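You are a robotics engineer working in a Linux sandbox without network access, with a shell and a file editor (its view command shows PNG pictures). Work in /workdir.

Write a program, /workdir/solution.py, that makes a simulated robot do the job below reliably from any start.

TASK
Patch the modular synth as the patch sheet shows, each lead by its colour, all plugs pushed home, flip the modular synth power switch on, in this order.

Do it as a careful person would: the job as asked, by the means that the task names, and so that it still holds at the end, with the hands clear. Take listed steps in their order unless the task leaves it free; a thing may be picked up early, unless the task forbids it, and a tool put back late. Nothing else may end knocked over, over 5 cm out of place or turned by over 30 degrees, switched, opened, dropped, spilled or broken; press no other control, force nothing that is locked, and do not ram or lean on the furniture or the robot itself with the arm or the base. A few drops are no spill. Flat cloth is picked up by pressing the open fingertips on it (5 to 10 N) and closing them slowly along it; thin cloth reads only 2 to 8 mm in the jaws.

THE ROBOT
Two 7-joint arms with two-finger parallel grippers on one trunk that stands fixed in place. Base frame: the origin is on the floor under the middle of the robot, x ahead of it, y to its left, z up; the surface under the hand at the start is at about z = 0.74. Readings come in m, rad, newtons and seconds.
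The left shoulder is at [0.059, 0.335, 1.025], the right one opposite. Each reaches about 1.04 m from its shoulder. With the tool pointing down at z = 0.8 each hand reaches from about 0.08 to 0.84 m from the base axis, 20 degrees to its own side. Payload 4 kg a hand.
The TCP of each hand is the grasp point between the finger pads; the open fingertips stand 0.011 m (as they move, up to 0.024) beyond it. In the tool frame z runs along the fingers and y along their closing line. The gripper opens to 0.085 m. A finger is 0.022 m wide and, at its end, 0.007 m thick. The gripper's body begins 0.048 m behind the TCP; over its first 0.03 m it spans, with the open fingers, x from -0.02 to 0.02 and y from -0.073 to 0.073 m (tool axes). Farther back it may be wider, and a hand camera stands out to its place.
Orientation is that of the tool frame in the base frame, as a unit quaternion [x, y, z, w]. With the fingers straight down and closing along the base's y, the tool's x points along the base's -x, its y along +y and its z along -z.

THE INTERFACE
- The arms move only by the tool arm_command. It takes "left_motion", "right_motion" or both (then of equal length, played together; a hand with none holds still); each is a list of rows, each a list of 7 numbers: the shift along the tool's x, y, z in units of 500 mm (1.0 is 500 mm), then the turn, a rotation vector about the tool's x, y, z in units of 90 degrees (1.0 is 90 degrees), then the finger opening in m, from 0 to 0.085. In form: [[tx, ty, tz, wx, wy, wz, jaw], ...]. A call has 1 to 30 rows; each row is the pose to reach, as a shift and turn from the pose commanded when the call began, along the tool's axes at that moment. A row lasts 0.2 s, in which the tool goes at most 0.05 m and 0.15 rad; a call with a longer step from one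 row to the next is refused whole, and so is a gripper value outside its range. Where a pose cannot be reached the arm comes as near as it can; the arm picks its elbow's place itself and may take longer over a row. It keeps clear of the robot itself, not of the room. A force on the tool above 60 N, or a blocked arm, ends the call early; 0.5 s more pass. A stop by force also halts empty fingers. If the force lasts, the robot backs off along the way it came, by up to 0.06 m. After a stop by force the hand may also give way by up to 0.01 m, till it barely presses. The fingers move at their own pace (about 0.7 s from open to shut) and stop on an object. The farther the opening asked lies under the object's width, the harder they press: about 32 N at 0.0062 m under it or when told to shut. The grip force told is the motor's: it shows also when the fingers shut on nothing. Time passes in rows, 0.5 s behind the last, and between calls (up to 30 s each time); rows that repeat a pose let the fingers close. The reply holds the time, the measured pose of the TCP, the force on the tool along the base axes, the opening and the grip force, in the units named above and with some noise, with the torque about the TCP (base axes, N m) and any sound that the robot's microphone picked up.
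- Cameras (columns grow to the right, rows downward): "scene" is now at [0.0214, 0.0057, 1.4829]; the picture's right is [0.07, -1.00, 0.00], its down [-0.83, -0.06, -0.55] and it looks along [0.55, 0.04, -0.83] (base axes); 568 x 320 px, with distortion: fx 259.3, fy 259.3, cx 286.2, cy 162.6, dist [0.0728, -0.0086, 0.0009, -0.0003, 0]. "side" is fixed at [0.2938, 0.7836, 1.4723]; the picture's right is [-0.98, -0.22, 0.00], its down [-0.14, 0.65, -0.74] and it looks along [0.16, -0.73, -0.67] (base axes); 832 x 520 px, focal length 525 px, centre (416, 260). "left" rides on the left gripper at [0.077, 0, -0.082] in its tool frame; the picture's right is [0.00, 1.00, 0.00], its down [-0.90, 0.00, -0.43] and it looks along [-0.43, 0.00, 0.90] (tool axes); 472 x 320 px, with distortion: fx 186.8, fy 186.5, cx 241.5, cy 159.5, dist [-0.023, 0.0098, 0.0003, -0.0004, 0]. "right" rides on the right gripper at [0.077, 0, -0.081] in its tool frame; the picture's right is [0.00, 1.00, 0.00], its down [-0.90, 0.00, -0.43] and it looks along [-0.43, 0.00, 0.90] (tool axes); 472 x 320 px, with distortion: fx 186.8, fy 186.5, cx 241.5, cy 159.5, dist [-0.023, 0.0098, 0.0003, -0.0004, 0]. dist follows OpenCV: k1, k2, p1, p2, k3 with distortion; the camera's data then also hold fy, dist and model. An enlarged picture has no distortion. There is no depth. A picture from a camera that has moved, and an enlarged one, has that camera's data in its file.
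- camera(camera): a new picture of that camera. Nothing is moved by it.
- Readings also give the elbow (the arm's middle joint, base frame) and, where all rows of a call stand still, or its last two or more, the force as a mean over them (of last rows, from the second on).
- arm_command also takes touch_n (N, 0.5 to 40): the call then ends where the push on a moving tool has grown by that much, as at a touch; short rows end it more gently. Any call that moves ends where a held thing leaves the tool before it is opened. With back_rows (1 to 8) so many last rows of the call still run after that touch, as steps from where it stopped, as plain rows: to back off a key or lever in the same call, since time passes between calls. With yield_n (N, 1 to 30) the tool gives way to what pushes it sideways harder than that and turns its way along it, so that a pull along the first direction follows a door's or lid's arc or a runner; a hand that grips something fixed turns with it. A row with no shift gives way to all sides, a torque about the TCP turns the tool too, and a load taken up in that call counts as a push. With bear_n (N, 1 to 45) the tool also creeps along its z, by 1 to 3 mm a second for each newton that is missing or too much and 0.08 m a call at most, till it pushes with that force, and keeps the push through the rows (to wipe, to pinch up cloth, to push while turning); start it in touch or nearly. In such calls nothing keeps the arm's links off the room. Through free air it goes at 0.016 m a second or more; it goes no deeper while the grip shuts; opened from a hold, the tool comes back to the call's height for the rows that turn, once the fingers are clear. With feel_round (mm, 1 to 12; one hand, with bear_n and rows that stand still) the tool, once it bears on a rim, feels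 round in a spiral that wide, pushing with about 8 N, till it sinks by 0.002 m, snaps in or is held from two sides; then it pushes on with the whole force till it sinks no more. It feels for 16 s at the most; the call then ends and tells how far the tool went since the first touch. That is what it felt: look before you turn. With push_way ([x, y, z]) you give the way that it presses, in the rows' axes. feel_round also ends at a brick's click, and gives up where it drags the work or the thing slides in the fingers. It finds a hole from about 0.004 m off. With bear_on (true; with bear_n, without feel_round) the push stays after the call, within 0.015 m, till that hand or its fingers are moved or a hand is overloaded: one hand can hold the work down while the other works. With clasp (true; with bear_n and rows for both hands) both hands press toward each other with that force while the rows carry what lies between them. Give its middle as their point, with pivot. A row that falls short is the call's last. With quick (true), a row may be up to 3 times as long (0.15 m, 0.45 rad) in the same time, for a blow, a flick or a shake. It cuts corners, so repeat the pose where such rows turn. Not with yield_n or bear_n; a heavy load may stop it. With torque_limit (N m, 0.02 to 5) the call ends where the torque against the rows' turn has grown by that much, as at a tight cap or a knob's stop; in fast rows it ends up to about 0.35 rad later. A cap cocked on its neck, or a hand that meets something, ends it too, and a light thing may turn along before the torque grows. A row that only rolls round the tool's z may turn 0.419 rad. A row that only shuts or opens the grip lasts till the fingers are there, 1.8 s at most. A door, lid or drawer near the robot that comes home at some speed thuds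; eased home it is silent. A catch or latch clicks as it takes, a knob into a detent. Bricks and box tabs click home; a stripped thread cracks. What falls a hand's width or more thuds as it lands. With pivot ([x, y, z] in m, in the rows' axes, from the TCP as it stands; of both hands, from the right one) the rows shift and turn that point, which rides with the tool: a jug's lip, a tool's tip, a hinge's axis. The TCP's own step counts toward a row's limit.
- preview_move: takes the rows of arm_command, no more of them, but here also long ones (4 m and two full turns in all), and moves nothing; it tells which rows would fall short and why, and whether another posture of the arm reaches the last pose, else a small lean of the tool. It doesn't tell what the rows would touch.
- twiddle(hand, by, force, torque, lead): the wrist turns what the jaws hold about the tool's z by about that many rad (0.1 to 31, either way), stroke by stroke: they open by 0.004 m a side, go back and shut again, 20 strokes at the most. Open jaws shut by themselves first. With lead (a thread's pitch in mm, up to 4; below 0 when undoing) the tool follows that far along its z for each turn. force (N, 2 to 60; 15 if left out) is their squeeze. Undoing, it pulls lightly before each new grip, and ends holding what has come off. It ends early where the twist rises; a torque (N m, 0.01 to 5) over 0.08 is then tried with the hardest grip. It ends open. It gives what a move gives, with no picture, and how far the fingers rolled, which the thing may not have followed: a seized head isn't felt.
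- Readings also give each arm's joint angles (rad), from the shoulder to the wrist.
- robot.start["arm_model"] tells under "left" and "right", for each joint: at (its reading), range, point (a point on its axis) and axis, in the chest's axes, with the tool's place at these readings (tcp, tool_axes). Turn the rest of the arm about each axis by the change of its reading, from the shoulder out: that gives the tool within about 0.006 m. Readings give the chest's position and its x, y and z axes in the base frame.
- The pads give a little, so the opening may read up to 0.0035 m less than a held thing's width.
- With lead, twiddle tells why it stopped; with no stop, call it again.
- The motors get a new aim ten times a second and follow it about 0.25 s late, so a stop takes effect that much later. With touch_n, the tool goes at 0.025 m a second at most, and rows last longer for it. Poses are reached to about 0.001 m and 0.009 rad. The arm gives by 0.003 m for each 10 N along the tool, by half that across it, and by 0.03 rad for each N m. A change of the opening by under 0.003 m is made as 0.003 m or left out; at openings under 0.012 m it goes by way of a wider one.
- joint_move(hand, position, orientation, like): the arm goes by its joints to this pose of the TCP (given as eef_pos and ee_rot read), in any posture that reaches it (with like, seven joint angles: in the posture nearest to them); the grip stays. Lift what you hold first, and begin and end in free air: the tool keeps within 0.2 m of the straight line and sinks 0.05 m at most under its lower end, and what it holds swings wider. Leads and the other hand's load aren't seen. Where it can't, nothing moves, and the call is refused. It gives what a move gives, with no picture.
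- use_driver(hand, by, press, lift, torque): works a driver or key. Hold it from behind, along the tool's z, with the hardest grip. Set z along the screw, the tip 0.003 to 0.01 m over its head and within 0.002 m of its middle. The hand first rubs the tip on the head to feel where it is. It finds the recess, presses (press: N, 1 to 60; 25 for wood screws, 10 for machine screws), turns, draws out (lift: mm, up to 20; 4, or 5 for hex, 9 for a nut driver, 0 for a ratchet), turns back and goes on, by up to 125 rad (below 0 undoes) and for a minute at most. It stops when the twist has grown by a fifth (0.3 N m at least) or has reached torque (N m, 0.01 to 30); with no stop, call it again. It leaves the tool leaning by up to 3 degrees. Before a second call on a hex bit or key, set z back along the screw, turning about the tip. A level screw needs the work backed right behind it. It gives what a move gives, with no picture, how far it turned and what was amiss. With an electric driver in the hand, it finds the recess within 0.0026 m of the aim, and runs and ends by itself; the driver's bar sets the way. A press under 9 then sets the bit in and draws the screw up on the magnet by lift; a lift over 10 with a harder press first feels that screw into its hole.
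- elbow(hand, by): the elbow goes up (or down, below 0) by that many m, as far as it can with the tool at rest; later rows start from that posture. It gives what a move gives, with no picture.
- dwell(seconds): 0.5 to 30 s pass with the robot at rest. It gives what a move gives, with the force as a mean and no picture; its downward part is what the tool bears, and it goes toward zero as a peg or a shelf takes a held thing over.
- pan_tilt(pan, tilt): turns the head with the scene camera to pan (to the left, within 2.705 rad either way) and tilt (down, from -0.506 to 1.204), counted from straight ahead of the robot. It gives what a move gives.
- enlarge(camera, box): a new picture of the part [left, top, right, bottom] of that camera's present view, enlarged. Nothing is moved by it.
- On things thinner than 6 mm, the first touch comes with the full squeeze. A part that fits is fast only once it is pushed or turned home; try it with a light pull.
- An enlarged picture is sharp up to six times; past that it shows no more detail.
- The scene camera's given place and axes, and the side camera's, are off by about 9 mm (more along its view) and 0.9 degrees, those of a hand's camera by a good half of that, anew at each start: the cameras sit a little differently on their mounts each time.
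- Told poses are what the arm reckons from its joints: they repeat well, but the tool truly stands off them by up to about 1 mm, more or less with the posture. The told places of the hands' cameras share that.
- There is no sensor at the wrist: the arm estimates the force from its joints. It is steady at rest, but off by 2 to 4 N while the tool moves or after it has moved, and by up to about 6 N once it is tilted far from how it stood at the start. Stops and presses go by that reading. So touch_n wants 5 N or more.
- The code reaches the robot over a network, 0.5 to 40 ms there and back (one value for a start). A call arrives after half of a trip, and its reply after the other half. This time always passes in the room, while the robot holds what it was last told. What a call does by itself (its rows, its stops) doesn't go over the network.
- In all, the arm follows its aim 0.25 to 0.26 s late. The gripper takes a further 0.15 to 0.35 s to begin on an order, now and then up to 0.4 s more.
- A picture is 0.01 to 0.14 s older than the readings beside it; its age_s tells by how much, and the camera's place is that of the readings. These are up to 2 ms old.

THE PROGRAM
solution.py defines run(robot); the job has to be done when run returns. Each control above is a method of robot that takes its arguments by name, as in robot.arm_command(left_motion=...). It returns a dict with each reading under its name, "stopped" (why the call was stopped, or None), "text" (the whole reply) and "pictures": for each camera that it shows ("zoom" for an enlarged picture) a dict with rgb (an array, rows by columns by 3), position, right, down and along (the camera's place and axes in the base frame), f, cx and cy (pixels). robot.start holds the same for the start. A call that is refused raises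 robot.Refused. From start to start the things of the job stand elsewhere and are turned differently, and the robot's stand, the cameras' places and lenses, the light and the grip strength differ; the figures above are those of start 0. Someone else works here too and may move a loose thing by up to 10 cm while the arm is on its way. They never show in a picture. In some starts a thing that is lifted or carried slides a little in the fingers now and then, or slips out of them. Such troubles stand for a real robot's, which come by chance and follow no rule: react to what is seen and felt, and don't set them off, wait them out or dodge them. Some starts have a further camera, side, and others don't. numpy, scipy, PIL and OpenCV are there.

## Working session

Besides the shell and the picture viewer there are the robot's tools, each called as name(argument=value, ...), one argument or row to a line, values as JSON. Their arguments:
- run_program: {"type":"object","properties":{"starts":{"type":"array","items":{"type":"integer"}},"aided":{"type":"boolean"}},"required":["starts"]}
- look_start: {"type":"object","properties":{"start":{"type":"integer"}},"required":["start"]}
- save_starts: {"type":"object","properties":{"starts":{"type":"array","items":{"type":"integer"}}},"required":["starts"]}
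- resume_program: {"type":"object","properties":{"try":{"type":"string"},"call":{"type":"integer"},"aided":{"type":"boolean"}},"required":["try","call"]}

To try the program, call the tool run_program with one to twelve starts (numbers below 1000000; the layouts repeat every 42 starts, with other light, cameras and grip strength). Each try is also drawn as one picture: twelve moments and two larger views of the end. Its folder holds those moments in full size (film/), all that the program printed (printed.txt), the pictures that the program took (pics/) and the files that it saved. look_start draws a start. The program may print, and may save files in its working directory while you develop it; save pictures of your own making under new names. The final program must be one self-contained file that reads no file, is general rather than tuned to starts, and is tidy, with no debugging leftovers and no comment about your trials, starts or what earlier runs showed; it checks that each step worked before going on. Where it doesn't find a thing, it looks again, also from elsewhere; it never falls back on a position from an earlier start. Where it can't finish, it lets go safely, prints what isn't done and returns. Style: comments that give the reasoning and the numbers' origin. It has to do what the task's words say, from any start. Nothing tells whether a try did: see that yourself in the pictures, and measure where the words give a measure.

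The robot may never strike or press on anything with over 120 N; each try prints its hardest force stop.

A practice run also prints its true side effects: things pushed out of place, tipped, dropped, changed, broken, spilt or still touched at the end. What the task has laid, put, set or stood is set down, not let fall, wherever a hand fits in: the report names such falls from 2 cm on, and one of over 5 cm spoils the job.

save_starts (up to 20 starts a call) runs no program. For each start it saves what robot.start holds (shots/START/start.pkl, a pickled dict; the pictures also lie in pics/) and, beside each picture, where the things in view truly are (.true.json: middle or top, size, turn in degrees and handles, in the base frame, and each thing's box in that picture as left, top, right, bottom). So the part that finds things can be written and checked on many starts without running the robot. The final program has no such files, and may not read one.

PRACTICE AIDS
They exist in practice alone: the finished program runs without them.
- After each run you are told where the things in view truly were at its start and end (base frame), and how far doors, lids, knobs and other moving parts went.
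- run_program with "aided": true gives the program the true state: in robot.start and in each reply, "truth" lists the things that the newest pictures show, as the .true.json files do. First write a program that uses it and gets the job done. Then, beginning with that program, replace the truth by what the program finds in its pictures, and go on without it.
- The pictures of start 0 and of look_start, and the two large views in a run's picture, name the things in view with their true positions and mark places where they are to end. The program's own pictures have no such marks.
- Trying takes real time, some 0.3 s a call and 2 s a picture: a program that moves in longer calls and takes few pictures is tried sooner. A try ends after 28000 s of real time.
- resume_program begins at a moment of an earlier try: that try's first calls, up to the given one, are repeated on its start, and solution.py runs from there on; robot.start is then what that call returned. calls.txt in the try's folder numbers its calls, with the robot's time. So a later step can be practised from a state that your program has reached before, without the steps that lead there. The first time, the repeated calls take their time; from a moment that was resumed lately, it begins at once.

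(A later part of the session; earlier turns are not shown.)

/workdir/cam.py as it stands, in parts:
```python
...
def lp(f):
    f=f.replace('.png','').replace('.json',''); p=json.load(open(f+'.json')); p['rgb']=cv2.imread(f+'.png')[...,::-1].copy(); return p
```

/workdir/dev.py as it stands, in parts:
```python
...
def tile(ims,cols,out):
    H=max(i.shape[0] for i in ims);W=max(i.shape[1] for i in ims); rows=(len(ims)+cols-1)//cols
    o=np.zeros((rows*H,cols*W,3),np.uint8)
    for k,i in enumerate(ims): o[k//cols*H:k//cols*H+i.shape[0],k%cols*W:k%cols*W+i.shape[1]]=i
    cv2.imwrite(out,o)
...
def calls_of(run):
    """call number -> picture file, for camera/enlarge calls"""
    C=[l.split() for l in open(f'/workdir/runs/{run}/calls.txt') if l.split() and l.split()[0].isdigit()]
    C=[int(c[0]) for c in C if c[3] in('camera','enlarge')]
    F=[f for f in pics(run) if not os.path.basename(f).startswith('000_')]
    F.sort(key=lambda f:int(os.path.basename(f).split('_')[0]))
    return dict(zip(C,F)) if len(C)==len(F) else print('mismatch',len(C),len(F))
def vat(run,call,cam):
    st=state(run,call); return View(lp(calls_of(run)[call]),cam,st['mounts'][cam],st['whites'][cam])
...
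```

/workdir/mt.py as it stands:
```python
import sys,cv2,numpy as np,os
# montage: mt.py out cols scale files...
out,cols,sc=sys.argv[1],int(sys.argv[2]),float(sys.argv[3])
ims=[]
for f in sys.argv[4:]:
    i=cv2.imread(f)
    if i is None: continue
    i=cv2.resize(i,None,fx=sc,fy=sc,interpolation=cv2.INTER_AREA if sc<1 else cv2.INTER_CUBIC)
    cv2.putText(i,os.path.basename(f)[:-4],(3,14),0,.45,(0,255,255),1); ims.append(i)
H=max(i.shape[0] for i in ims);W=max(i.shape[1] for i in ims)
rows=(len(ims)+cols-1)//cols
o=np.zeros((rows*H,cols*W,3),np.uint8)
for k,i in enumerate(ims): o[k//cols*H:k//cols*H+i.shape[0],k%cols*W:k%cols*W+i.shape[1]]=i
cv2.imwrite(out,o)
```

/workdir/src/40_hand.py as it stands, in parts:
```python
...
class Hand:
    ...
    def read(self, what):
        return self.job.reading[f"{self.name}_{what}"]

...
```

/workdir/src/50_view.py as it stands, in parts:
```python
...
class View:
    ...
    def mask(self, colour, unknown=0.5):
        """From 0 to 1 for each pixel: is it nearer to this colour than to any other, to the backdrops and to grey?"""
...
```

View /workdir/runs/023_start0/film.png

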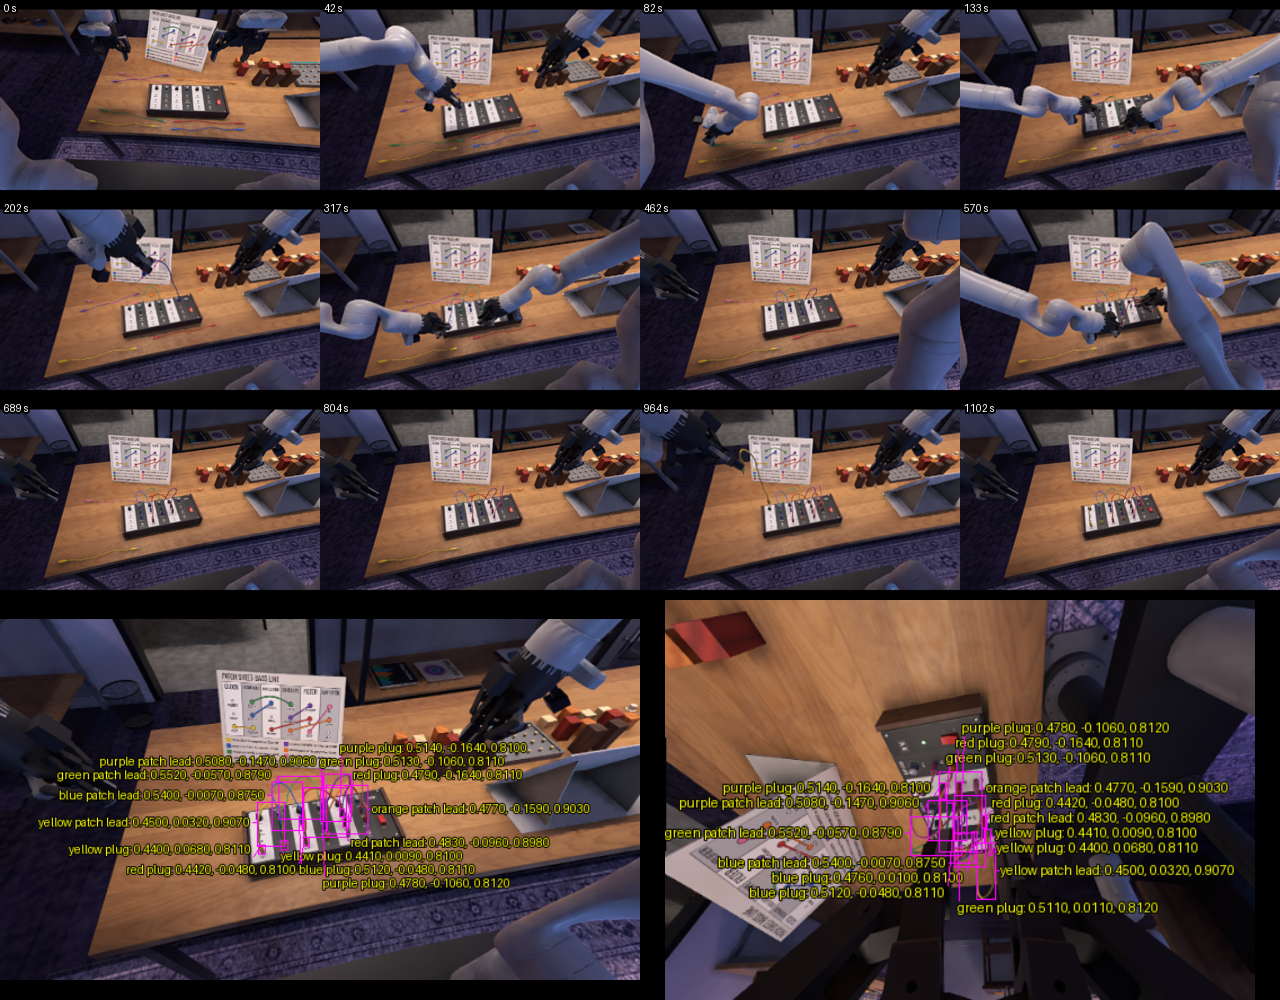

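```bash
cd /workdir
grep -n "c1[5-9][0-9] " runs/023_start0/log.txt | cut -c1-220; echo; grep "c6[0-3][0-9] " runs/023_start3/log.txt | cut -c1-220; echo; grep "c\(4[5-9][0-9]\|5[0-7][0-9]\) " runs/023_start8/log.txt | cut -c1-220; echo; grep "c\(49[0-9]\|5[0-3][0-9]\) " runs/023_start29/log.txt | cut -c1-220; sed -n 150,165p runs/023_start0/calls.txt | cut -c1-150
```

```text
57:[197s c151 f11] gap 0.0112 32.0
58:[208s c159 f11] in_hand left 0.7843 [22.8891 -0.3716 21.3135] 90.9499 -0.0076 [29, 16] ['scene'] 0.6515 0.0112
59:[208s c162 f12] TROUBLE the dangling plug is not to be seen
60:[210s c164 f12] synth ['scene'] [-0.0254  0.0136 -0.0236] -0.0001 1.0
61:[215s c168 f12] in_hand left 0.6842 [22.8429 -0.246  21.2117] 90.9266 -0.0024 [24, 16] ['left', 'scene'] 0.4246 0.0112
62:[215s c171 f13] TROUBLE the dangling plug is not to be seen
63:[217s c173 f13] synth ['scene'] [ 0.1152 -0.0001 -0.0221] -0.0 1.0
64:[222s c177 f13] in_hand left 0.7009 [22.8045 -0.239  21.204 ] 90.9932 -0.0023 [24, 15] ['left', 'scene'] 0.4391 0.0112
65:[222s c180 f14] TROUBLE the dangling plug is not to be seen
66:[224s c182 f14] synth ['scene'] [ 0.0142 -0.0003 -0.0209] 0.0 1.0
67:[230s c187 f14] in_hand left 0.7064 [21.3052 -0.3488 21.0278] 89.3969 -0.0015 [32, 13] ['scene'] 0.9833 0.0112
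68:[230s c190 f15] in_air 0.5788 [ 0.5665 -0.0759  0.941 ] [ 0.2184 -0.1041 -0.9703] [32, 18, 0] [] 4.1839
69:[230s c190 f16] dangles [ 0.0519 -0.0431 -0.002 ]
70:[230s c190 f16] catch right 4.5 [0.2421 0.9703 0.    ]
71:[236s c194 f16] in_air 1.0704 [ 0.5631 -0.075   0.941 ] [ 0.1971 -0.0803 -0.9771] [33, 36] [] 0.9495
72:[238s c197 f17] in_air 1.0689 [ 0.5631 -0.075   0.9409] [ 0.1973 -0.0803 -0.9771] [33, 36] [] 0.9493

[661s c603 f98] in_hand right 0.7024 [20.5317  0.9976 17.1024] 96.3138 0.0237 [34, 11] ['right'] 0.981 0.0112
[661s c606 f99] in_air 0.686 [ 0.4755 -0.1136  0.93  ] [-0.0393  0.0827 -0.9958] [21, 19, 40] ['scene', 'left'] 0.735
[661s c606 f100] dangles [ 0.0074  0.0169 -0.0115]
[661s c606 f100] catch left 3.2327 [ 0.2585 -0.966   0.    ]
[668s c610 f100] in_air 0.789 [ 0.4774 -0.1036  0.9374] [-0.1292  0.4797 -0.8679] [4, 34] [] 4.3791
[671s c613 f101] in_air 0.7774 [ 0.4761 -0.0996  0.9405] [-0.1809  0.6627 -0.7267] [5, 35] [] 3.3508
[675s c616 f102] in_air 0.8086 [ 0.4752 -0.0986  0.9432] [-0.2529  0.8352 -0.4884] [6, 36] ['left'] 4.8008
[678s c619 f103] in_air 0.8051 [ 0.4763 -0.1005  0.9399] [-0.1857  0.6628 -0.7254] [3, 36] [] 5.3856
[681s c622 f104] in_air 0.7678 [ 0.4761 -0.1014  0.939 ] [-0.1707  0.5707 -0.8032] [4, 32] ['left'] 5.6464
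[684s c625 f105] in_air 0.7878 [ 0.475  -0.0988  0.9439] [-0.2683  0.8472 -0.4586] [6, 31] ['left'] 5.0633
[688s c626 f106] TROUBLE the dangling plug is not to be seen at rest
[690s c629 f106] synth ['scene'] [-0.1149  0.0412 -0.001 ] 0.0001 0.974
[695s c633 f106] in_hand right 0.4512 [19.5689  0.8873 20.6378] 89.778 0.012 [35, 14] ['scene'] 0.7208 0.0109
[695s c636 f107] in_air 0.6767 [ 0.4794 -0.113   0.9318] [-0.0679  0.1177 -0.9907] [17, 14, 38] ['left'] 1.6408
[695s c636 f108] dangles [ 0.0088  0.0138 -0.0076]
[695s c636 f108] catch left 3.0229 [ 0.2586 -0.966   0.    ]

[551s c454 f50] ===== pink
[557s c457 f50] synth ['scene'] [-0.3537 -0.0884 -0.0137] -0.0018 0.9844
[557s c458 f50] sheet [-1.9171  0.4183  0.8743] 1.0
[557s c464 f50] loose [(1.2, 0.02, array([0.785 , 0.3   , 0.7455])), (1.13, 0.13, array([ 0.6865, -0.0512,  0.7455]))]
[557s c464 f50] pick left 9.7885 Plug(foot=array([0.785 , 0.3   , 0.7455]), axis=array([ 0.2137,  0.9769, -0.0006])) skew 0 pinned True [-0.3235 -0.037   0.02  ] [0.9063 0.     0.4226]
[567s c468 f50] lying [(1.1250370087102055, array([-0.0015,  0.0014,  0.    ]), array([ 0.1951,  0.9808, -0.0007]))]
[569s c470 f50] lying [(0.9988703835755586, array([0.0005, 0.0004, 0.    ]), array([ 0.1907,  0.9816, -0.0006]))]
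[571s c472 f50] touch [-0.0001  0.0003 -0.0013] True [ 0.1  1.3 -0.1]
[574s c474 f50] gap 0.0111 28.6
[597s c488 f50] in_hand left 0.5353 [16.2556 -0.8046 32.4035] 65.7805 -0.0122 [29, 12] ['scene'] 1.0255 0.0111
[597s c491 f51] in_air 0.5992 [ 0.435  -0.1201  0.9462] [-0.7494 -0.2705 -0.6044] [19, 9, 4] ['right'] 3.6779
[597s c491 f52] dangles [-0.0397  0.0703 -0.0111]
[597s c491 f52] catch right 11.6256 [0.6225 0.7826 0.    ]
[628s c512 f52] TROUBLE the dangling plug is not to be seen at rest
[630s c515 f52] synth ['scene'] [-0.0044  0.0511 -0.0153] 0.0001 0.9062
[635s c519 f52] in_hand left 0.5417 [16.1124 -0.5256 32.3393] 62.6681 -0.0134 [31, 7] [] 3.4473 0.0111
[635s c522 f53] TROUBLE the dangling plug is not to be seen
[638s c524 f53] synth ['scene'] [ 0.0013 -0.0115 -0.0126] -0.0 0.9167
[643s c528 f53] in_hand left 0.4763 [15.883  -0.631  32.2889] 60.6135 0.0009 [26, 7] [] 3.4417 0.0111
[643s c531 f54] TROUBLE the dangling plug is not to be seen
[646s c533 f54] synth ['scene'] [ 0.0057  0.0007 -0.0122] -0.0 0.9219
[653s c538 f54] in_hand left 0.5066 [17.1548 -0.855  28.3017] 71.7276 -0.0124 [27, 5] [] 4.2283 0.0111
[653s c541 f55] in_air 0.5576 [ 0.4854 -0.1022  0.9432] [-0.2408  0.3709 -0.8969] [14, 17, 19] [] 1.8168
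[653s c541 f56] dangles [ 0.0067  0.079  -0.01  ]
[653s c541 f56] catch right 11.015 [0.3173 0.9483 0.    ]
[662s c545 f56] in_air 0.7036 [ 0.4666 -0.1189  0.9337] [ 0.3092  0.1746 -0.9348] [17, 18] ['scene'] 1.6145
[664s c548 f57] in_air 0.6804 [ 0.4595 -0.1131  0.9228] [-0.186   0.2969 -0.9366] [15, 10] ['right'] 2.4146
[667s c551 f58] in_air 0.6762 [ 0.4621 -0.1136  0.9207] [ 0.0064  0.219  -0.9757] [13, 18] [] 1.3679
[671s c554 f59] in_air 0.6736 [ 0.4564 -0.119   0.9213] [-0.1431  0.0697 -0.9872] [12, 11] ['scene', 'right'] 1.0413
[674s c557 f60] in_air 0.6772 [ 0.4589 -0.1154  0.9209] [-0.1942  0.2204 -0.9559] [12, 12] ['scene', 'right'] 1.0126
[678s c560 f61] in_air 0.673 [ 0.4598 -0.1197  0.9166] [-0.0464  0.0414 -0.9981] [13, 14] ['scene'] 1.7512
[682s c561 f62] TROUBLE the dangling plug is not to be seen at rest
[684s c564 f62] synth ['scene'] [ 0.1078 -0.0227 -0.0107] 0.0 0.9219
[690s c569 f62] in_hand left 0.5332 [19.5047 -0.8997 25.8024] 69.3054 -0.0154 [30, 4] [] 5.8612 0.0111
[690s c572 f63] in_air 0.7495 [ 0.4532 -0.1208  0.9241] [-0.2507  0.0682 -0.9657] [19, 16, 33] ['scene'] 1.079
[690s c572 f64] dangles [-0.0288  0.0627 -0.0272]
[690s c572 f64] catch right 10.5448 [0.3173 0.9483 0.    ]
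[696s c576 f64] in_air 0.6996 [ 0.4542 -0.119   0.9229] [-0.1724  0.1149 -0.9783] [11, 35] ['scene', 'right'] 0.7491
[698s c579 f65] in_air 0.6976 [ 0.4542 -0.119   0.9228] [-0.1691  0.1175 -0.9786] [12, 36] ['scene', 'right'] 0.7529

[615s c491 f49] in_air 0.7317 [ 0.5215 -0.0979  0.9595] [ 0.0143  0.0148 -0.9998] [40, 28, 27] ['scene', 'left'] 0.8205
[615s c491 f50] dangles [-0.0076 -0.0126  0.0058]
[615s c491 f50] catch right 0.7503 [0.257  0.9664 0.    ]
[622s c495 f50] in_air 0.759 [ 0.5236 -0.0985  0.9687] [ 0.2678 -0.0683 -0.961 ] [29, 6] [] 4.1521
[625s c498 f51] in_air 0.7575 [ 0.5277 -0.0992  0.9606] [ 0.3335 -0.0475 -0.9416] [31, 4] ['right'] 2.6341
[628s c501 f52] in_air 0.7649 [ 0.5296 -0.0999  0.9597] [ 0.4041 -0.0749 -0.9116] [30, 7] [] 3.3802
[631s c504 f53] in_air 0.7585 [ 0.5283 -0.1007  0.9594] [ 0.3334 -0.1215 -0.9349] [27, 5] ['scene'] 4.3668
[635s c507 f54] in_air 0.7658 [ 0.5258 -0.099   0.9705] [ 0.373  -0.0644 -0.9256] [33, 14] [] 1.7443
[637s c510 f55] in_air 0.755 [ 0.5246 -0.0984  0.9682] [ 0.2914 -0.0457 -0.9555] [31, 7] [] 3.2113
[640s c511 f56] TROUBLE the dangling plug is not to be seen at rest
[641s c513 f56] synth ['scene'] [0.0318 0.014  0.0153] 0.0 0.9844
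[646s c517 f56] in_hand left 0.4381 [ 4.6562  0.2125 44.5245] 42.939 -0.027 [25, 1] ['left', 'scene'] 0.588 0.0112
[646s c520 f57] in_air 0.7196 [ 0.5207 -0.0963  0.9622] [ 0.0858  0.0166 -0.9962] [40, 27, 25] ['scene'] 1.0063
[646s c520 f58] dangles [-0.0116 -0.0061  0.007 ]
[646s c520 f58] catch right 0.61 [0.257  0.9664 0.    ]
[651s c524 f58] in_air 0.7486 [ 0.5207 -0.0962  0.9622] [ 0.0834  0.0093 -0.9965] [40, 17] ['scene', 'right'] 0.6439
[652s c527 f59] in_air 0.7468 [ 0.5203 -0.0962  0.9624] [ 0.0719  0.0108 -0.9974] [40, 12] ['scene', 'right'] 0.6782
[657s c530 f60] gap 0.012 31.8
[657s c532 f60] in_hand left 0.3447 [ 5.6534  0.3686 45.8271] 46.2758 -0.0526 [13, 0] ['left', 'scene'] 1.6796 0.0112
[657s c534 f61] in_hand right 0.5866 [ 8.4171 -0.4056 35.0806] 43.2044 0.0073 [26, 4] ['scene'] 0.5174 0.012
[657s c535 f62] synth ['scene'] [-0.0072 -0.0018  0.0144] 0.0 0.9844
150 195.1 s arm_command
151 196.6 s arm_command
152 198.1 s arm_command
153 199.8 s joint_move
154 201.3 s joint_move
155 202.3 s joint_move
156 203.6 s joint_move
157 207.6 s dwell
158 207.6 s enlarge
159 207.6 s enlarge
160 208.3 s enlarge
161 208.3 s enlarge
162 208.3 s enlarge
163 209.8 s arm_command
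164 209.8 s enlarge
165 210.6 s joint_move
```

```bash
cd /workdir; export OMP_NUM_THREADS=1; cat runs/023_start0/pics/$(ls runs/023_start0/pics | sed -n 101p); echo; ls runs/023_start0/pics | sed -n 95,110p; cat >> dev.py <<'E'

def cam_of(run,call):
    """which camera took the picture of that call"""
    p=lp(calls_of(run)[call])
    return p.get('camera')
E
python - <<'E'
from dev import *
c=calls_of('023_start0'); print(list(c.items())[40:46])
E
```

```text
{"position": [0.4511, -0.2153, 0.8858], "right": [-0.8688, 0.4952, -0.0013], "down": [0.2239, 0.3951, 0.8909], "along": [0.4417, 0.7738, -0.4542], "f": 461.1, "cx": 236.9, "cy": 100.7, "age_s": 0.037}
132_left.json
132_left.png
133_right.json
133_right.png
134_zoom.json
134_zoom.png
135_zoom.json
135_zoom.png
137_zoom.json
137_zoom.png
138_zoom.json
138_zoom.png
141_zoom.json
141_zoom.png
142_zoom.json
142_zoom.png
[(94, '/workdir/runs/023_start0/pics/114_zoom.png'), (97, '/workdir/runs/023_start0/pics/117_zoom.png'), (98, '/workdir/runs/023_start0/pics/118_zoom.png'), (110, '/workdir/runs/023_start0/pics/132_left.png'), (111, '/workdir/runs/023_start0/pics/133_right.png'), (112, '/workdir/runs/023_start0/pics/134_zoom.png')]
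```

```bash
cd /workdir; export OMP_NUM_THREADS=1; python - <<'E'
s=open('dev.py').read()
s=s[:s.index("\ndef cam_of")]
s+='''
import functools
calls_of=functools.lru_cache(None)(calls_of)
CAM={'s':'scene','l':'left','r':'right'}
def vv(run,spec):
    return vat(run,int(spec[:-1]),CAM[spec[-1]])
'''
open('dev.py','w').write(s)
open('show.py','w').write('''from dev import *
# show.py cols RUN:colour:160s,161l ... -> v/a.png (picture over its mask)
ims=[]
for a in sys.argv[2:]:
    run,colour,specs=a.split(':')
    for sp in specs.split(','):
        v=vv(run,sp); im=v.rgb[...,::-1].copy()
        if colour: im=np.vstack([im,cv2.cvtColor((v.mask(colour)*255).astype(np.uint8),cv2.COLOR_GRAY2BGR)])
        W=1700//int(sys.argv[1]); im=cv2.resize(im,(W,im.shape[0]*W//im.shape[1]),interpolation=cv2.INTER_AREA)
        cv2.putText(im,run[4:]+' '+sp,(3,14),0,.45,(0,255,255),1); ims.append(im)
tile(ims,int(sys.argv[1]),'v/a.png')
''')
E
python show.py 6 023_start0:blue:160s,161l,162r 023_start3:orange:609s,610l 023_start29:pink:494s 023_start29:pink:495r 023_start8:pink:489s,490l,491r,547s,548r
```

```text
(no output)
```

View /workdir/v/a.png

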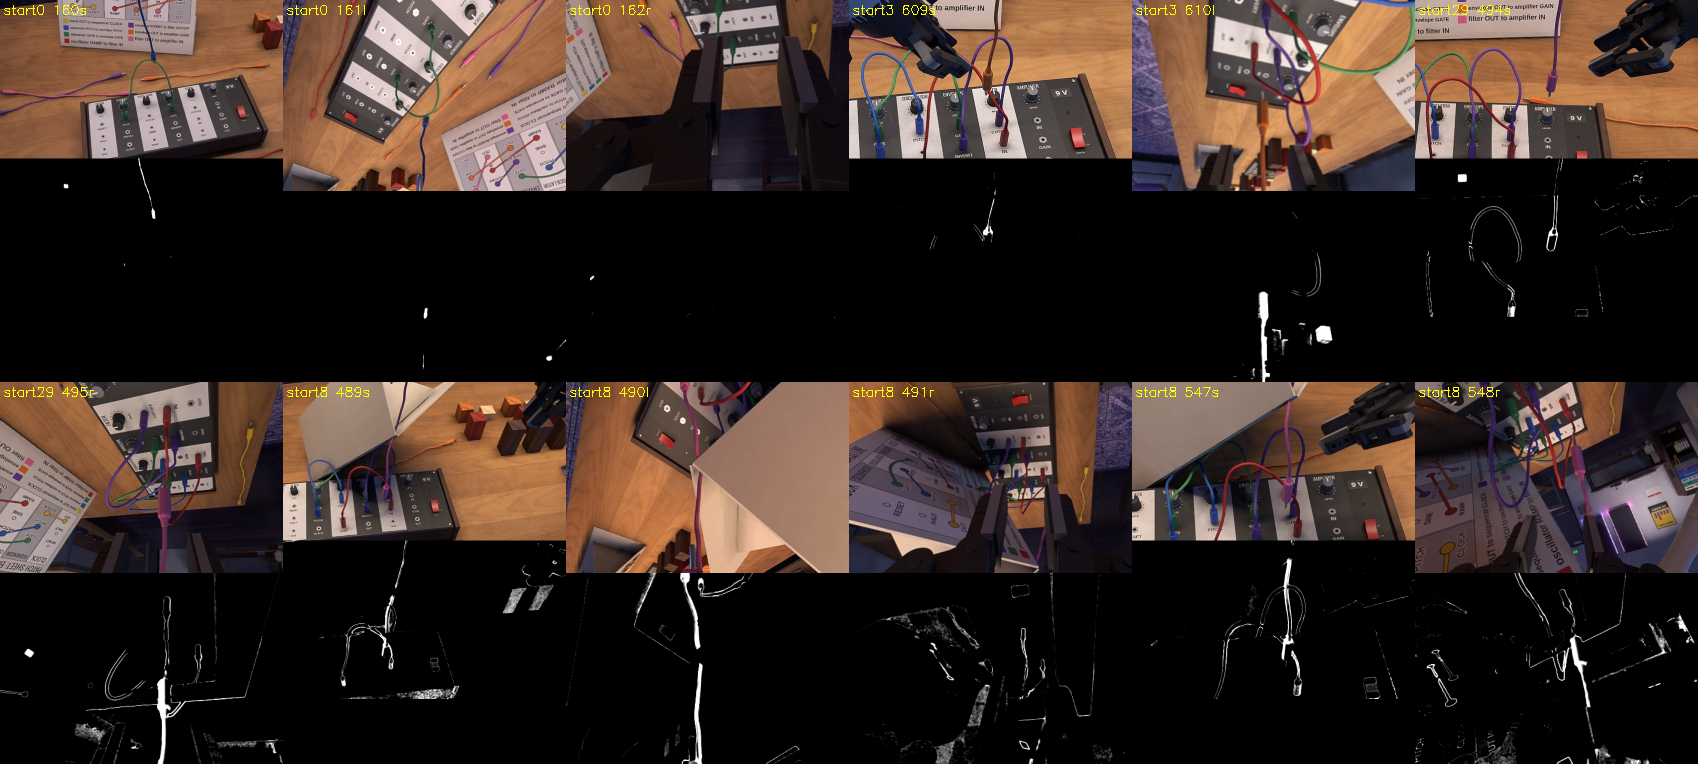

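```bash
cd /workdir; grep "c\(4[5-9][0-9]\|5[0-5][0-9]\) " runs/023_start0/log.txt | grep -v "push\|synth\|registered" | cut -c1-170; echo; grep "c\(7[4-9][0-9]\|8[0-5][0-9]\) " runs/023_start3/log.txt | grep -v "push\|synth\|registered"| cut -c1-170
```

```text
[533s c451 f50] in_air 1.1436 [ 0.4517 -0.1166  0.9837] [-0.1081  0.0272 -0.9938] [36, 36] ['right'] 0.6454
[535s c454 f51] in_air 1.1321 [ 0.4516 -0.1166  0.9838] [-0.1107  0.0282 -0.9934] [36, 37] ['right'] 0.6478
[540s c457 f52] gap 0.0119 32.1
[540s c459 f52] in_hand left 0.5813 [ 9.5095  0.1863 39.4858] 37.4173 -0.0594 [16, 6] ['left'] 5.882 0.0112
[540s c461 f53] in_hand right 0.6688 [12.3818  1.1041 39.6799] 42.5805 -0.0112 [28, 9] ['right'] 1.3431 0.0119
[551s c468 f54] bring right 0.6875 [0.485  0.8745 0.    ] [ 0.016 -0.135  0.09 ]
[551s c472 f54] in_hand right 0.8217 [12.6926  0.1791 40.6078] 72.655 -0.0037 [10, 28] ['right'] 1.1812 0.0119
[551s c472 f55] align [-1.251  -5.7704 16.8113] [-0.251  -0.4304 -0.867 ]
[554s c475 f55] in_hand right 0.794 [ 5.9145  0.3365 49.8706] 82.2801 -0.0404 [12, 31] [] 1.3331 0.0119
[554s c475 f56] align [ 4.7654  5.0876 15.9963] [-0.0727 -0.2331 -0.9697]
[555s c478 f56] in_hand right 0.7888 [ 5.7617  0.7708 50.4261] 81.2181 -0.0271 [11, 28] ['right'] 1.4484 0.0119
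[555s c478 f57] align [ 5.0073  5.9628 15.9108] [-0.0742 -0.2103 -0.9748]
[556s c481 f57] in_hand right 0.8494 [ 5.2014  0.0766 51.3708] 79.564 -0.0522 [16, 34] [] 0.9143 0.0119
[556s c481 f58] align [ 6.9244  6.5464 16.4947] [-0.037  -0.1973 -0.9796]
[559s c485 f58] in_hand right 0.7584 [ 6.2912  0.1477 50.6357] 79.6039 -0.0374 [13, 31] ['right'] 1.3112 0.0119
[559s c485 f59] height [ 6.8346  8.8218 27.8467] [-0.0606 -0.1951 -0.9789]
[564s c486 f59] felt stopped in row 5 (right hand): it sank and bears again, or is held from two sides; the commanded pose is now the measured one
[564s c488 f59] in_hand right 0.6161 [ 5.3756  0.3501 40.1069] 24.6254 -0.001 [23, 30] ['left', 'right'] 0.4002 0.0112
[564s c488 f60] height [-3.7213 -6.1267  9.5084] [ 0.2812  0.4986 -0.8199]
[566s c489 f60] TROUBLE the pin does not find the jack
[566s c492 f60] in_hand left 0.5636 [ 5.1983  0.0446 42.9697] 28.1469 -0.001 [28, 4] ['left', 'scene'] 0.61 0.0112
[566s c494 f61] in_hand right 0.8931 [ 4.3882  1.3754 43.3938] 26.5575 -0.0057 [34, 5] ['right', 'scene'] 0.5609 0.0112
[578s c500 f62] bring right 0.6338 [0.4851 0.8745 0.    ] [ 0.016 -0.135  0.09 ]
[578s c504 f62] in_hand right 0.8009 [ 7.4217  0.7111 40.0188] 67.354 -0.0181 [11, 40] ['right'] 1.157 0.0112
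[578s c504 f63] align [ -5.2037 -11.5413  20.8245] [-0.3135 -0.5716 -0.7583]
[581s c505 f63] STOPPED stopped in row 6 (right hand): the force on the tool passed its limit at 60 N (the readings are from after the stop); the commanded pose is now th
[581s c507 f63] in_hand right 0.7692 [ 9.2975  0.7642 36.0762] 74.3379 -0.0272 [14, 30] ['left'] 0.644 0.0112
[581s c507 f64] align [-1.0306 -6.38   10.0998] [-0.0607 -0.1455 -0.9875]
[582s c510 f64] in_hand right 0.7708 [ 8.7755  0.406  36.0153] 76.135 -0.0451 [18, 30] ['left', 'right'] 0.4008 0.0112
[582s c510 f65] align [ 0.8295 -7.8863 15.2512] [-0.0391 -0.1533 -0.9874]
[584s c513 f65] in_hand right 0.7638 [ 8.9219  0.4255 35.7679] 75.9257 -0.0392 [17, 29] ['left', 'right'] 0.4254 0.0112
[584s c513 f66] align [ 0.8321 -8.1347 14.574 ] [-0.0427 -0.1523 -0.9874]
[586s c517 f66] in_hand right 0.8203 [11.1537  1.119  33.1358] 79.1164 -0.0242 [13, 30] ['left'] 0.5644 0.0112
[586s c517 f67] height [ 0.1899 -8.1684 26.1499] [-0.0912 -0.2012 -0.9753]
[593s c518 f67] felt stopped in row 5 (right hand): it sank and bears again, or is held from two sides; the commanded pose is now the measured one
[593s c520 f67] in_hand right 0.56 [-2.6566  0.9019 41.0096] 6.3491 -0.014 [21, 20] ['left'] 0.7657 0.0112
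[593s c520 f68] height [ 4.9838 -1.4381  9.3312] [ 0.4205  0.6498 -0.6332]
[594s c521 f68] TROUBLE the pin does not find the jack
[594s c524 f68] in_hand left 0.6241 [ 6.7702 -0.0676 42.4814] 31.1042 0.01 [25, 5] [] 4.8059 0.0112
[594s c526 f69] in_hand right 0.7824 [-1.351   1.4167 40.9255] 19.0083 -0.0134 [18, 13] ['right'] 1.8249 0.0112
[611s c534 f70] bring right 0.7602 [0.8573 0.5148 0.    ] [ 0.016 -0.105  0.09 ]
[611s c538 f70] in_hand right 0.7881 [-3.0719  0.7845 41.7225] 2.4563 -0.002 [16, 33] ['left', 'right'] 0.3977 0.0112
[611s c538 f71] align [ 6.3759  3.5401 16.5444] [ 0.2463  0.1526 -0.9571]
[613s c541 f71] in_hand right 0.6671 [-3.6386  0.7906 43.5801] 6.0952 -0.0037 [13, 22] ['left', 'right'] 0.4976 0.0112
[613s c541 f72] align [-0.5566 -0.9171  3.5024] [-0.0571 -0.0434 -0.9974]
[614s c544 f72] in_hand right 0.6605 [-3.0746  0.7691 41.9957] 3.2687 -0.0038 [16, 23] ['left', 'right'] 0.4235 0.0112
[614s c544 f73] align [-0.0952  0.0704  5.6692] [ 0.0442  0.0167 -0.9989]
[617s c548 f73] in_hand right 0.6193 [-3.5621  1.5533 44.7793] 13.4297 0.0015 [3, 19] ['left'] 1.4187 0.0112
[617s c548 f74] height [0.5785 0.8371 6.8329] [-0.1676 -0.0392 -0.9851]
[635s c549 f74] felt None
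[635s c551 f74] in_hand right 0.6858 [-2.7241  1.0155 40.9237] 7.412 -0.0062 [15, 30] [] 1.2301 0.0112
[635s c551 f75] height [-0.5278  0.0468  1.2555] [-0.0584 -0.0197 -0.9981]
[637s c552 f75] HEARD : snap
[641s c555 f75] second left [ 0.8729 -0.4879  0.    ] [ 0.13  -0.135  0.09 ]

[813s c748 f134] bring right 0.6403 [0.7073 0.7069 0.    ] [ 0.074 -0.135  0.09 ]
[813s c752 f134] in_hand right 0.8468 [ 8.7219  0.0354 33.6776] 40.3831 0.0093 [18, 30] ['left', 'right'] 0.3891 0.012
[813s c752 f135] align [-0.8096  0.459  17.0075] [ 0.0328  0.0073 -0.9994]
[816s c756 f135] in_hand right 0.4545 [ 8.2745  0.5027 32.7467] 40.9224 0.0132 [17, 12] ['left', 'right'] 0.4538 0.012
[816s c756 f136] height [ 0.5567  0.6996 12.5124] [-0.0092 -0.0076 -0.9999]
[819s c757 f136] felt stopped in row 5 (right hand): it sank and bears again, or is held from two sides; the commanded pose is now the measured one
[819s c759 f136] in_hand right 0.6458 [ 9.2541  0.4401 34.9432] 39.9764 0.0143 [5, 26] [] 4.203 0.012
[819s c759 f137] height [0.2243 1.2104 3.0552] [ 0.01    0.0188 -0.9998]
[826s c763 f137] HEARD : snap
[829s c766 f137] second left [0.9655 0.2605 0.    ] [ 0.158 -0.135  0.09 ]
[841s c776 f137] in_hand left 0.2363 [-1.6524  0.4091 23.9621] 35.4447 -0.0016 [17, 1] [] 6.1261 0.0112
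[841s c776 f138] align [ 1.6433 -0.7664 32.2943] [ 0.0644  0.0164 -0.9978]
[843s c779 f138] in_hand left 0.2357 [-2.846   0.9633 25.3237] 36.6837 0.0081 [16, 0] [] 6.3975 0.0112
[843s c779 f139] align [3.6882 1.1446 7.2659] [-0.0174 -0.0014 -0.9998]
[844s c782 f139] in_hand left 0.257 [-4.2987  0.8358 26.7562] 37.1485 0.006 [17, 0] [] 6.626 0.0112
[844s c782 f140] align [4.1249 1.3979 6.4075] [ 0.0041 -0.0011 -1.    ]
[845s c785 f140] in_hand left 0.2535 [-5.0422  0.9732 27.7259] 37.4452 0.0026 [17, 0] ['right'] 3.7503 0.0112
[845s c785 f141] align [4.4664 1.3611 5.9387] [-0.0049  0.0019 -1.    ]
[847s c789 f141] in_hand left 0.242 [-5.5136  0.5403 27.5604] 37.7622 -0.0033 [18, 0] ['right'] 3.7598 0.0112
[847s c789 f142] height [ 4.1467  0.8682 20.1578] [-0.0012 -0.0133 -0.9999]
[865s c790 f142] felt None
[865s c792 f142] in_hand left 0.2558 [-2.9825  0.2023 23.0353] 25.5719 -0.0054 [14, 1] [] 5.9623 0.0112
[865s c792 f143] height [ 6.2576  2.0909 17.8281] [-0.0116 -0.0166 -0.9998]
[866s c793 f143] TROUBLE the pin does not find the jack
[870s c797 f143] second left [1.     0.0002 0.    ] [ 0.158 -0.135  0.09 ]
[875s c804 f143] in_hand left 0.3317 [-4.4938  0.0603 27.2109] 30.1869 -0.0125 [12, 5] [] 4.3859 0.0112
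[875s c804 f144] align [-0.9275 -0.0516 15.4571] [ 0.0028  0.0005 -1.    ]
[878s c808 f144] in_hand left 0.3313 [-4.8807  0.5541 28.3851] 30.3888 0.0051 [13, 4] ['right'] 0.8154 0.0112
[878s c808 f145] height [-0.2331 -0.2503 27.9957] [ 0.0046 -0.0027 -1.    ]
[895s c809 f145] felt None
[895s c811 f145] in_hand left 0.3064 [-7.5773  0.2413 25.5494] 35.3209 -0.0033 [13, 5] [] 4.2396 0.0112
[895s c811 f146] height [ 2.4158  5.0499 27.0212] [-0.0036 -0.0027 -1.    ]
[896s c812 f146] TROUBLE the pin does not find the jack
[900s c816 f146] second left [0.8661 0.4998 0.    ] [ 0.188 -0.135  0.09 ]
[907s c824 f146] in_hand left 0.2163 [-27.6087   4.8722  32.2591] 19.073 0.0244 [15, 0] ['left', 'right'] 7.6421 0.0112
[907s c824 f147] align [-1.3649  0.1725 16.0176] [ 0.0031  0.0019 -1.    ]
[909s c828 f147] in_hand left 0.2139 [-3.5393  0.1806 30.7487] 36.6864 0.0123 [16, 0] [] 6.5848 0.0112
[909s c828 f148] height [-0.1354 -0.1012 23.4381] [ 0.0063  0.0201 -0.9998]
[927s c829 f148] felt None
[927s c831 f148] in_hand left 0.1963 [-21.3173   4.7652  25.0995] 25.3248 0.0345 [11, 0] ['left', 'right'] 10.2169 0.0112
[927s c831 f149] height [ 2.9971  5.1584 22.7454] [ 0.0061  0.0213 -0.9998]
[928s c832 f149] TROUBLE the pin does not find the jack
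[932s c836 f149] second left [ 0.8658 -0.5003  0.    ] [ 0.218 -0.135  0.125]
[939s c844 f149] in_hand left 0.4161 [ 0.656  -0.451  26.2805] 43.5775 -0.007 [9, 3] ['right'] 1.2161 0.0112
[939s c844 f150] align [-1.0719  0.3532 15.9198] [ 0.001  -0.0031 -1.    ]
[942s c848 f150] in_hand left 0.4323 [ 2.3831 -0.5505 23.5524] 49.2736 -0.0311 [13, 5] ['right'] 1.1956 0.0112
[942s c848 f151] height [ 0.4479 -0.4976 22.699 ] [ 0.002   0.0005 -1.    ]
[960s c849 f151] felt None
[960s c851 f151] in_hand left 0.4409 [11.1312  0.1499 29.6506] 51.4671 -0.0211 [18, 11] ['left', 'right'] 0.5866 0.0112
[960s c851 f152] height [-7.6004 11.398  14.1659] [-0.2401  0.0977 -0.9658]
[961s c852 f152] TROUBLE the pin does not find the jack
[969s c859 f152] HEARD : thud
[969s c859 f152] ===== yellow
```

```bash
cd /workdir; r=runs/023_start0; s=runs/023_start3; python mt.py v/a.png 2 0.85 $r/fit055.jpg $r/fit058.jpg $r/fit063.jpg $r/fit071.jpg $s/fit135.jpg $s/fit138.jpg $s/fit144.jpg $s/fit150.jpg
```

```text
(no output)
```

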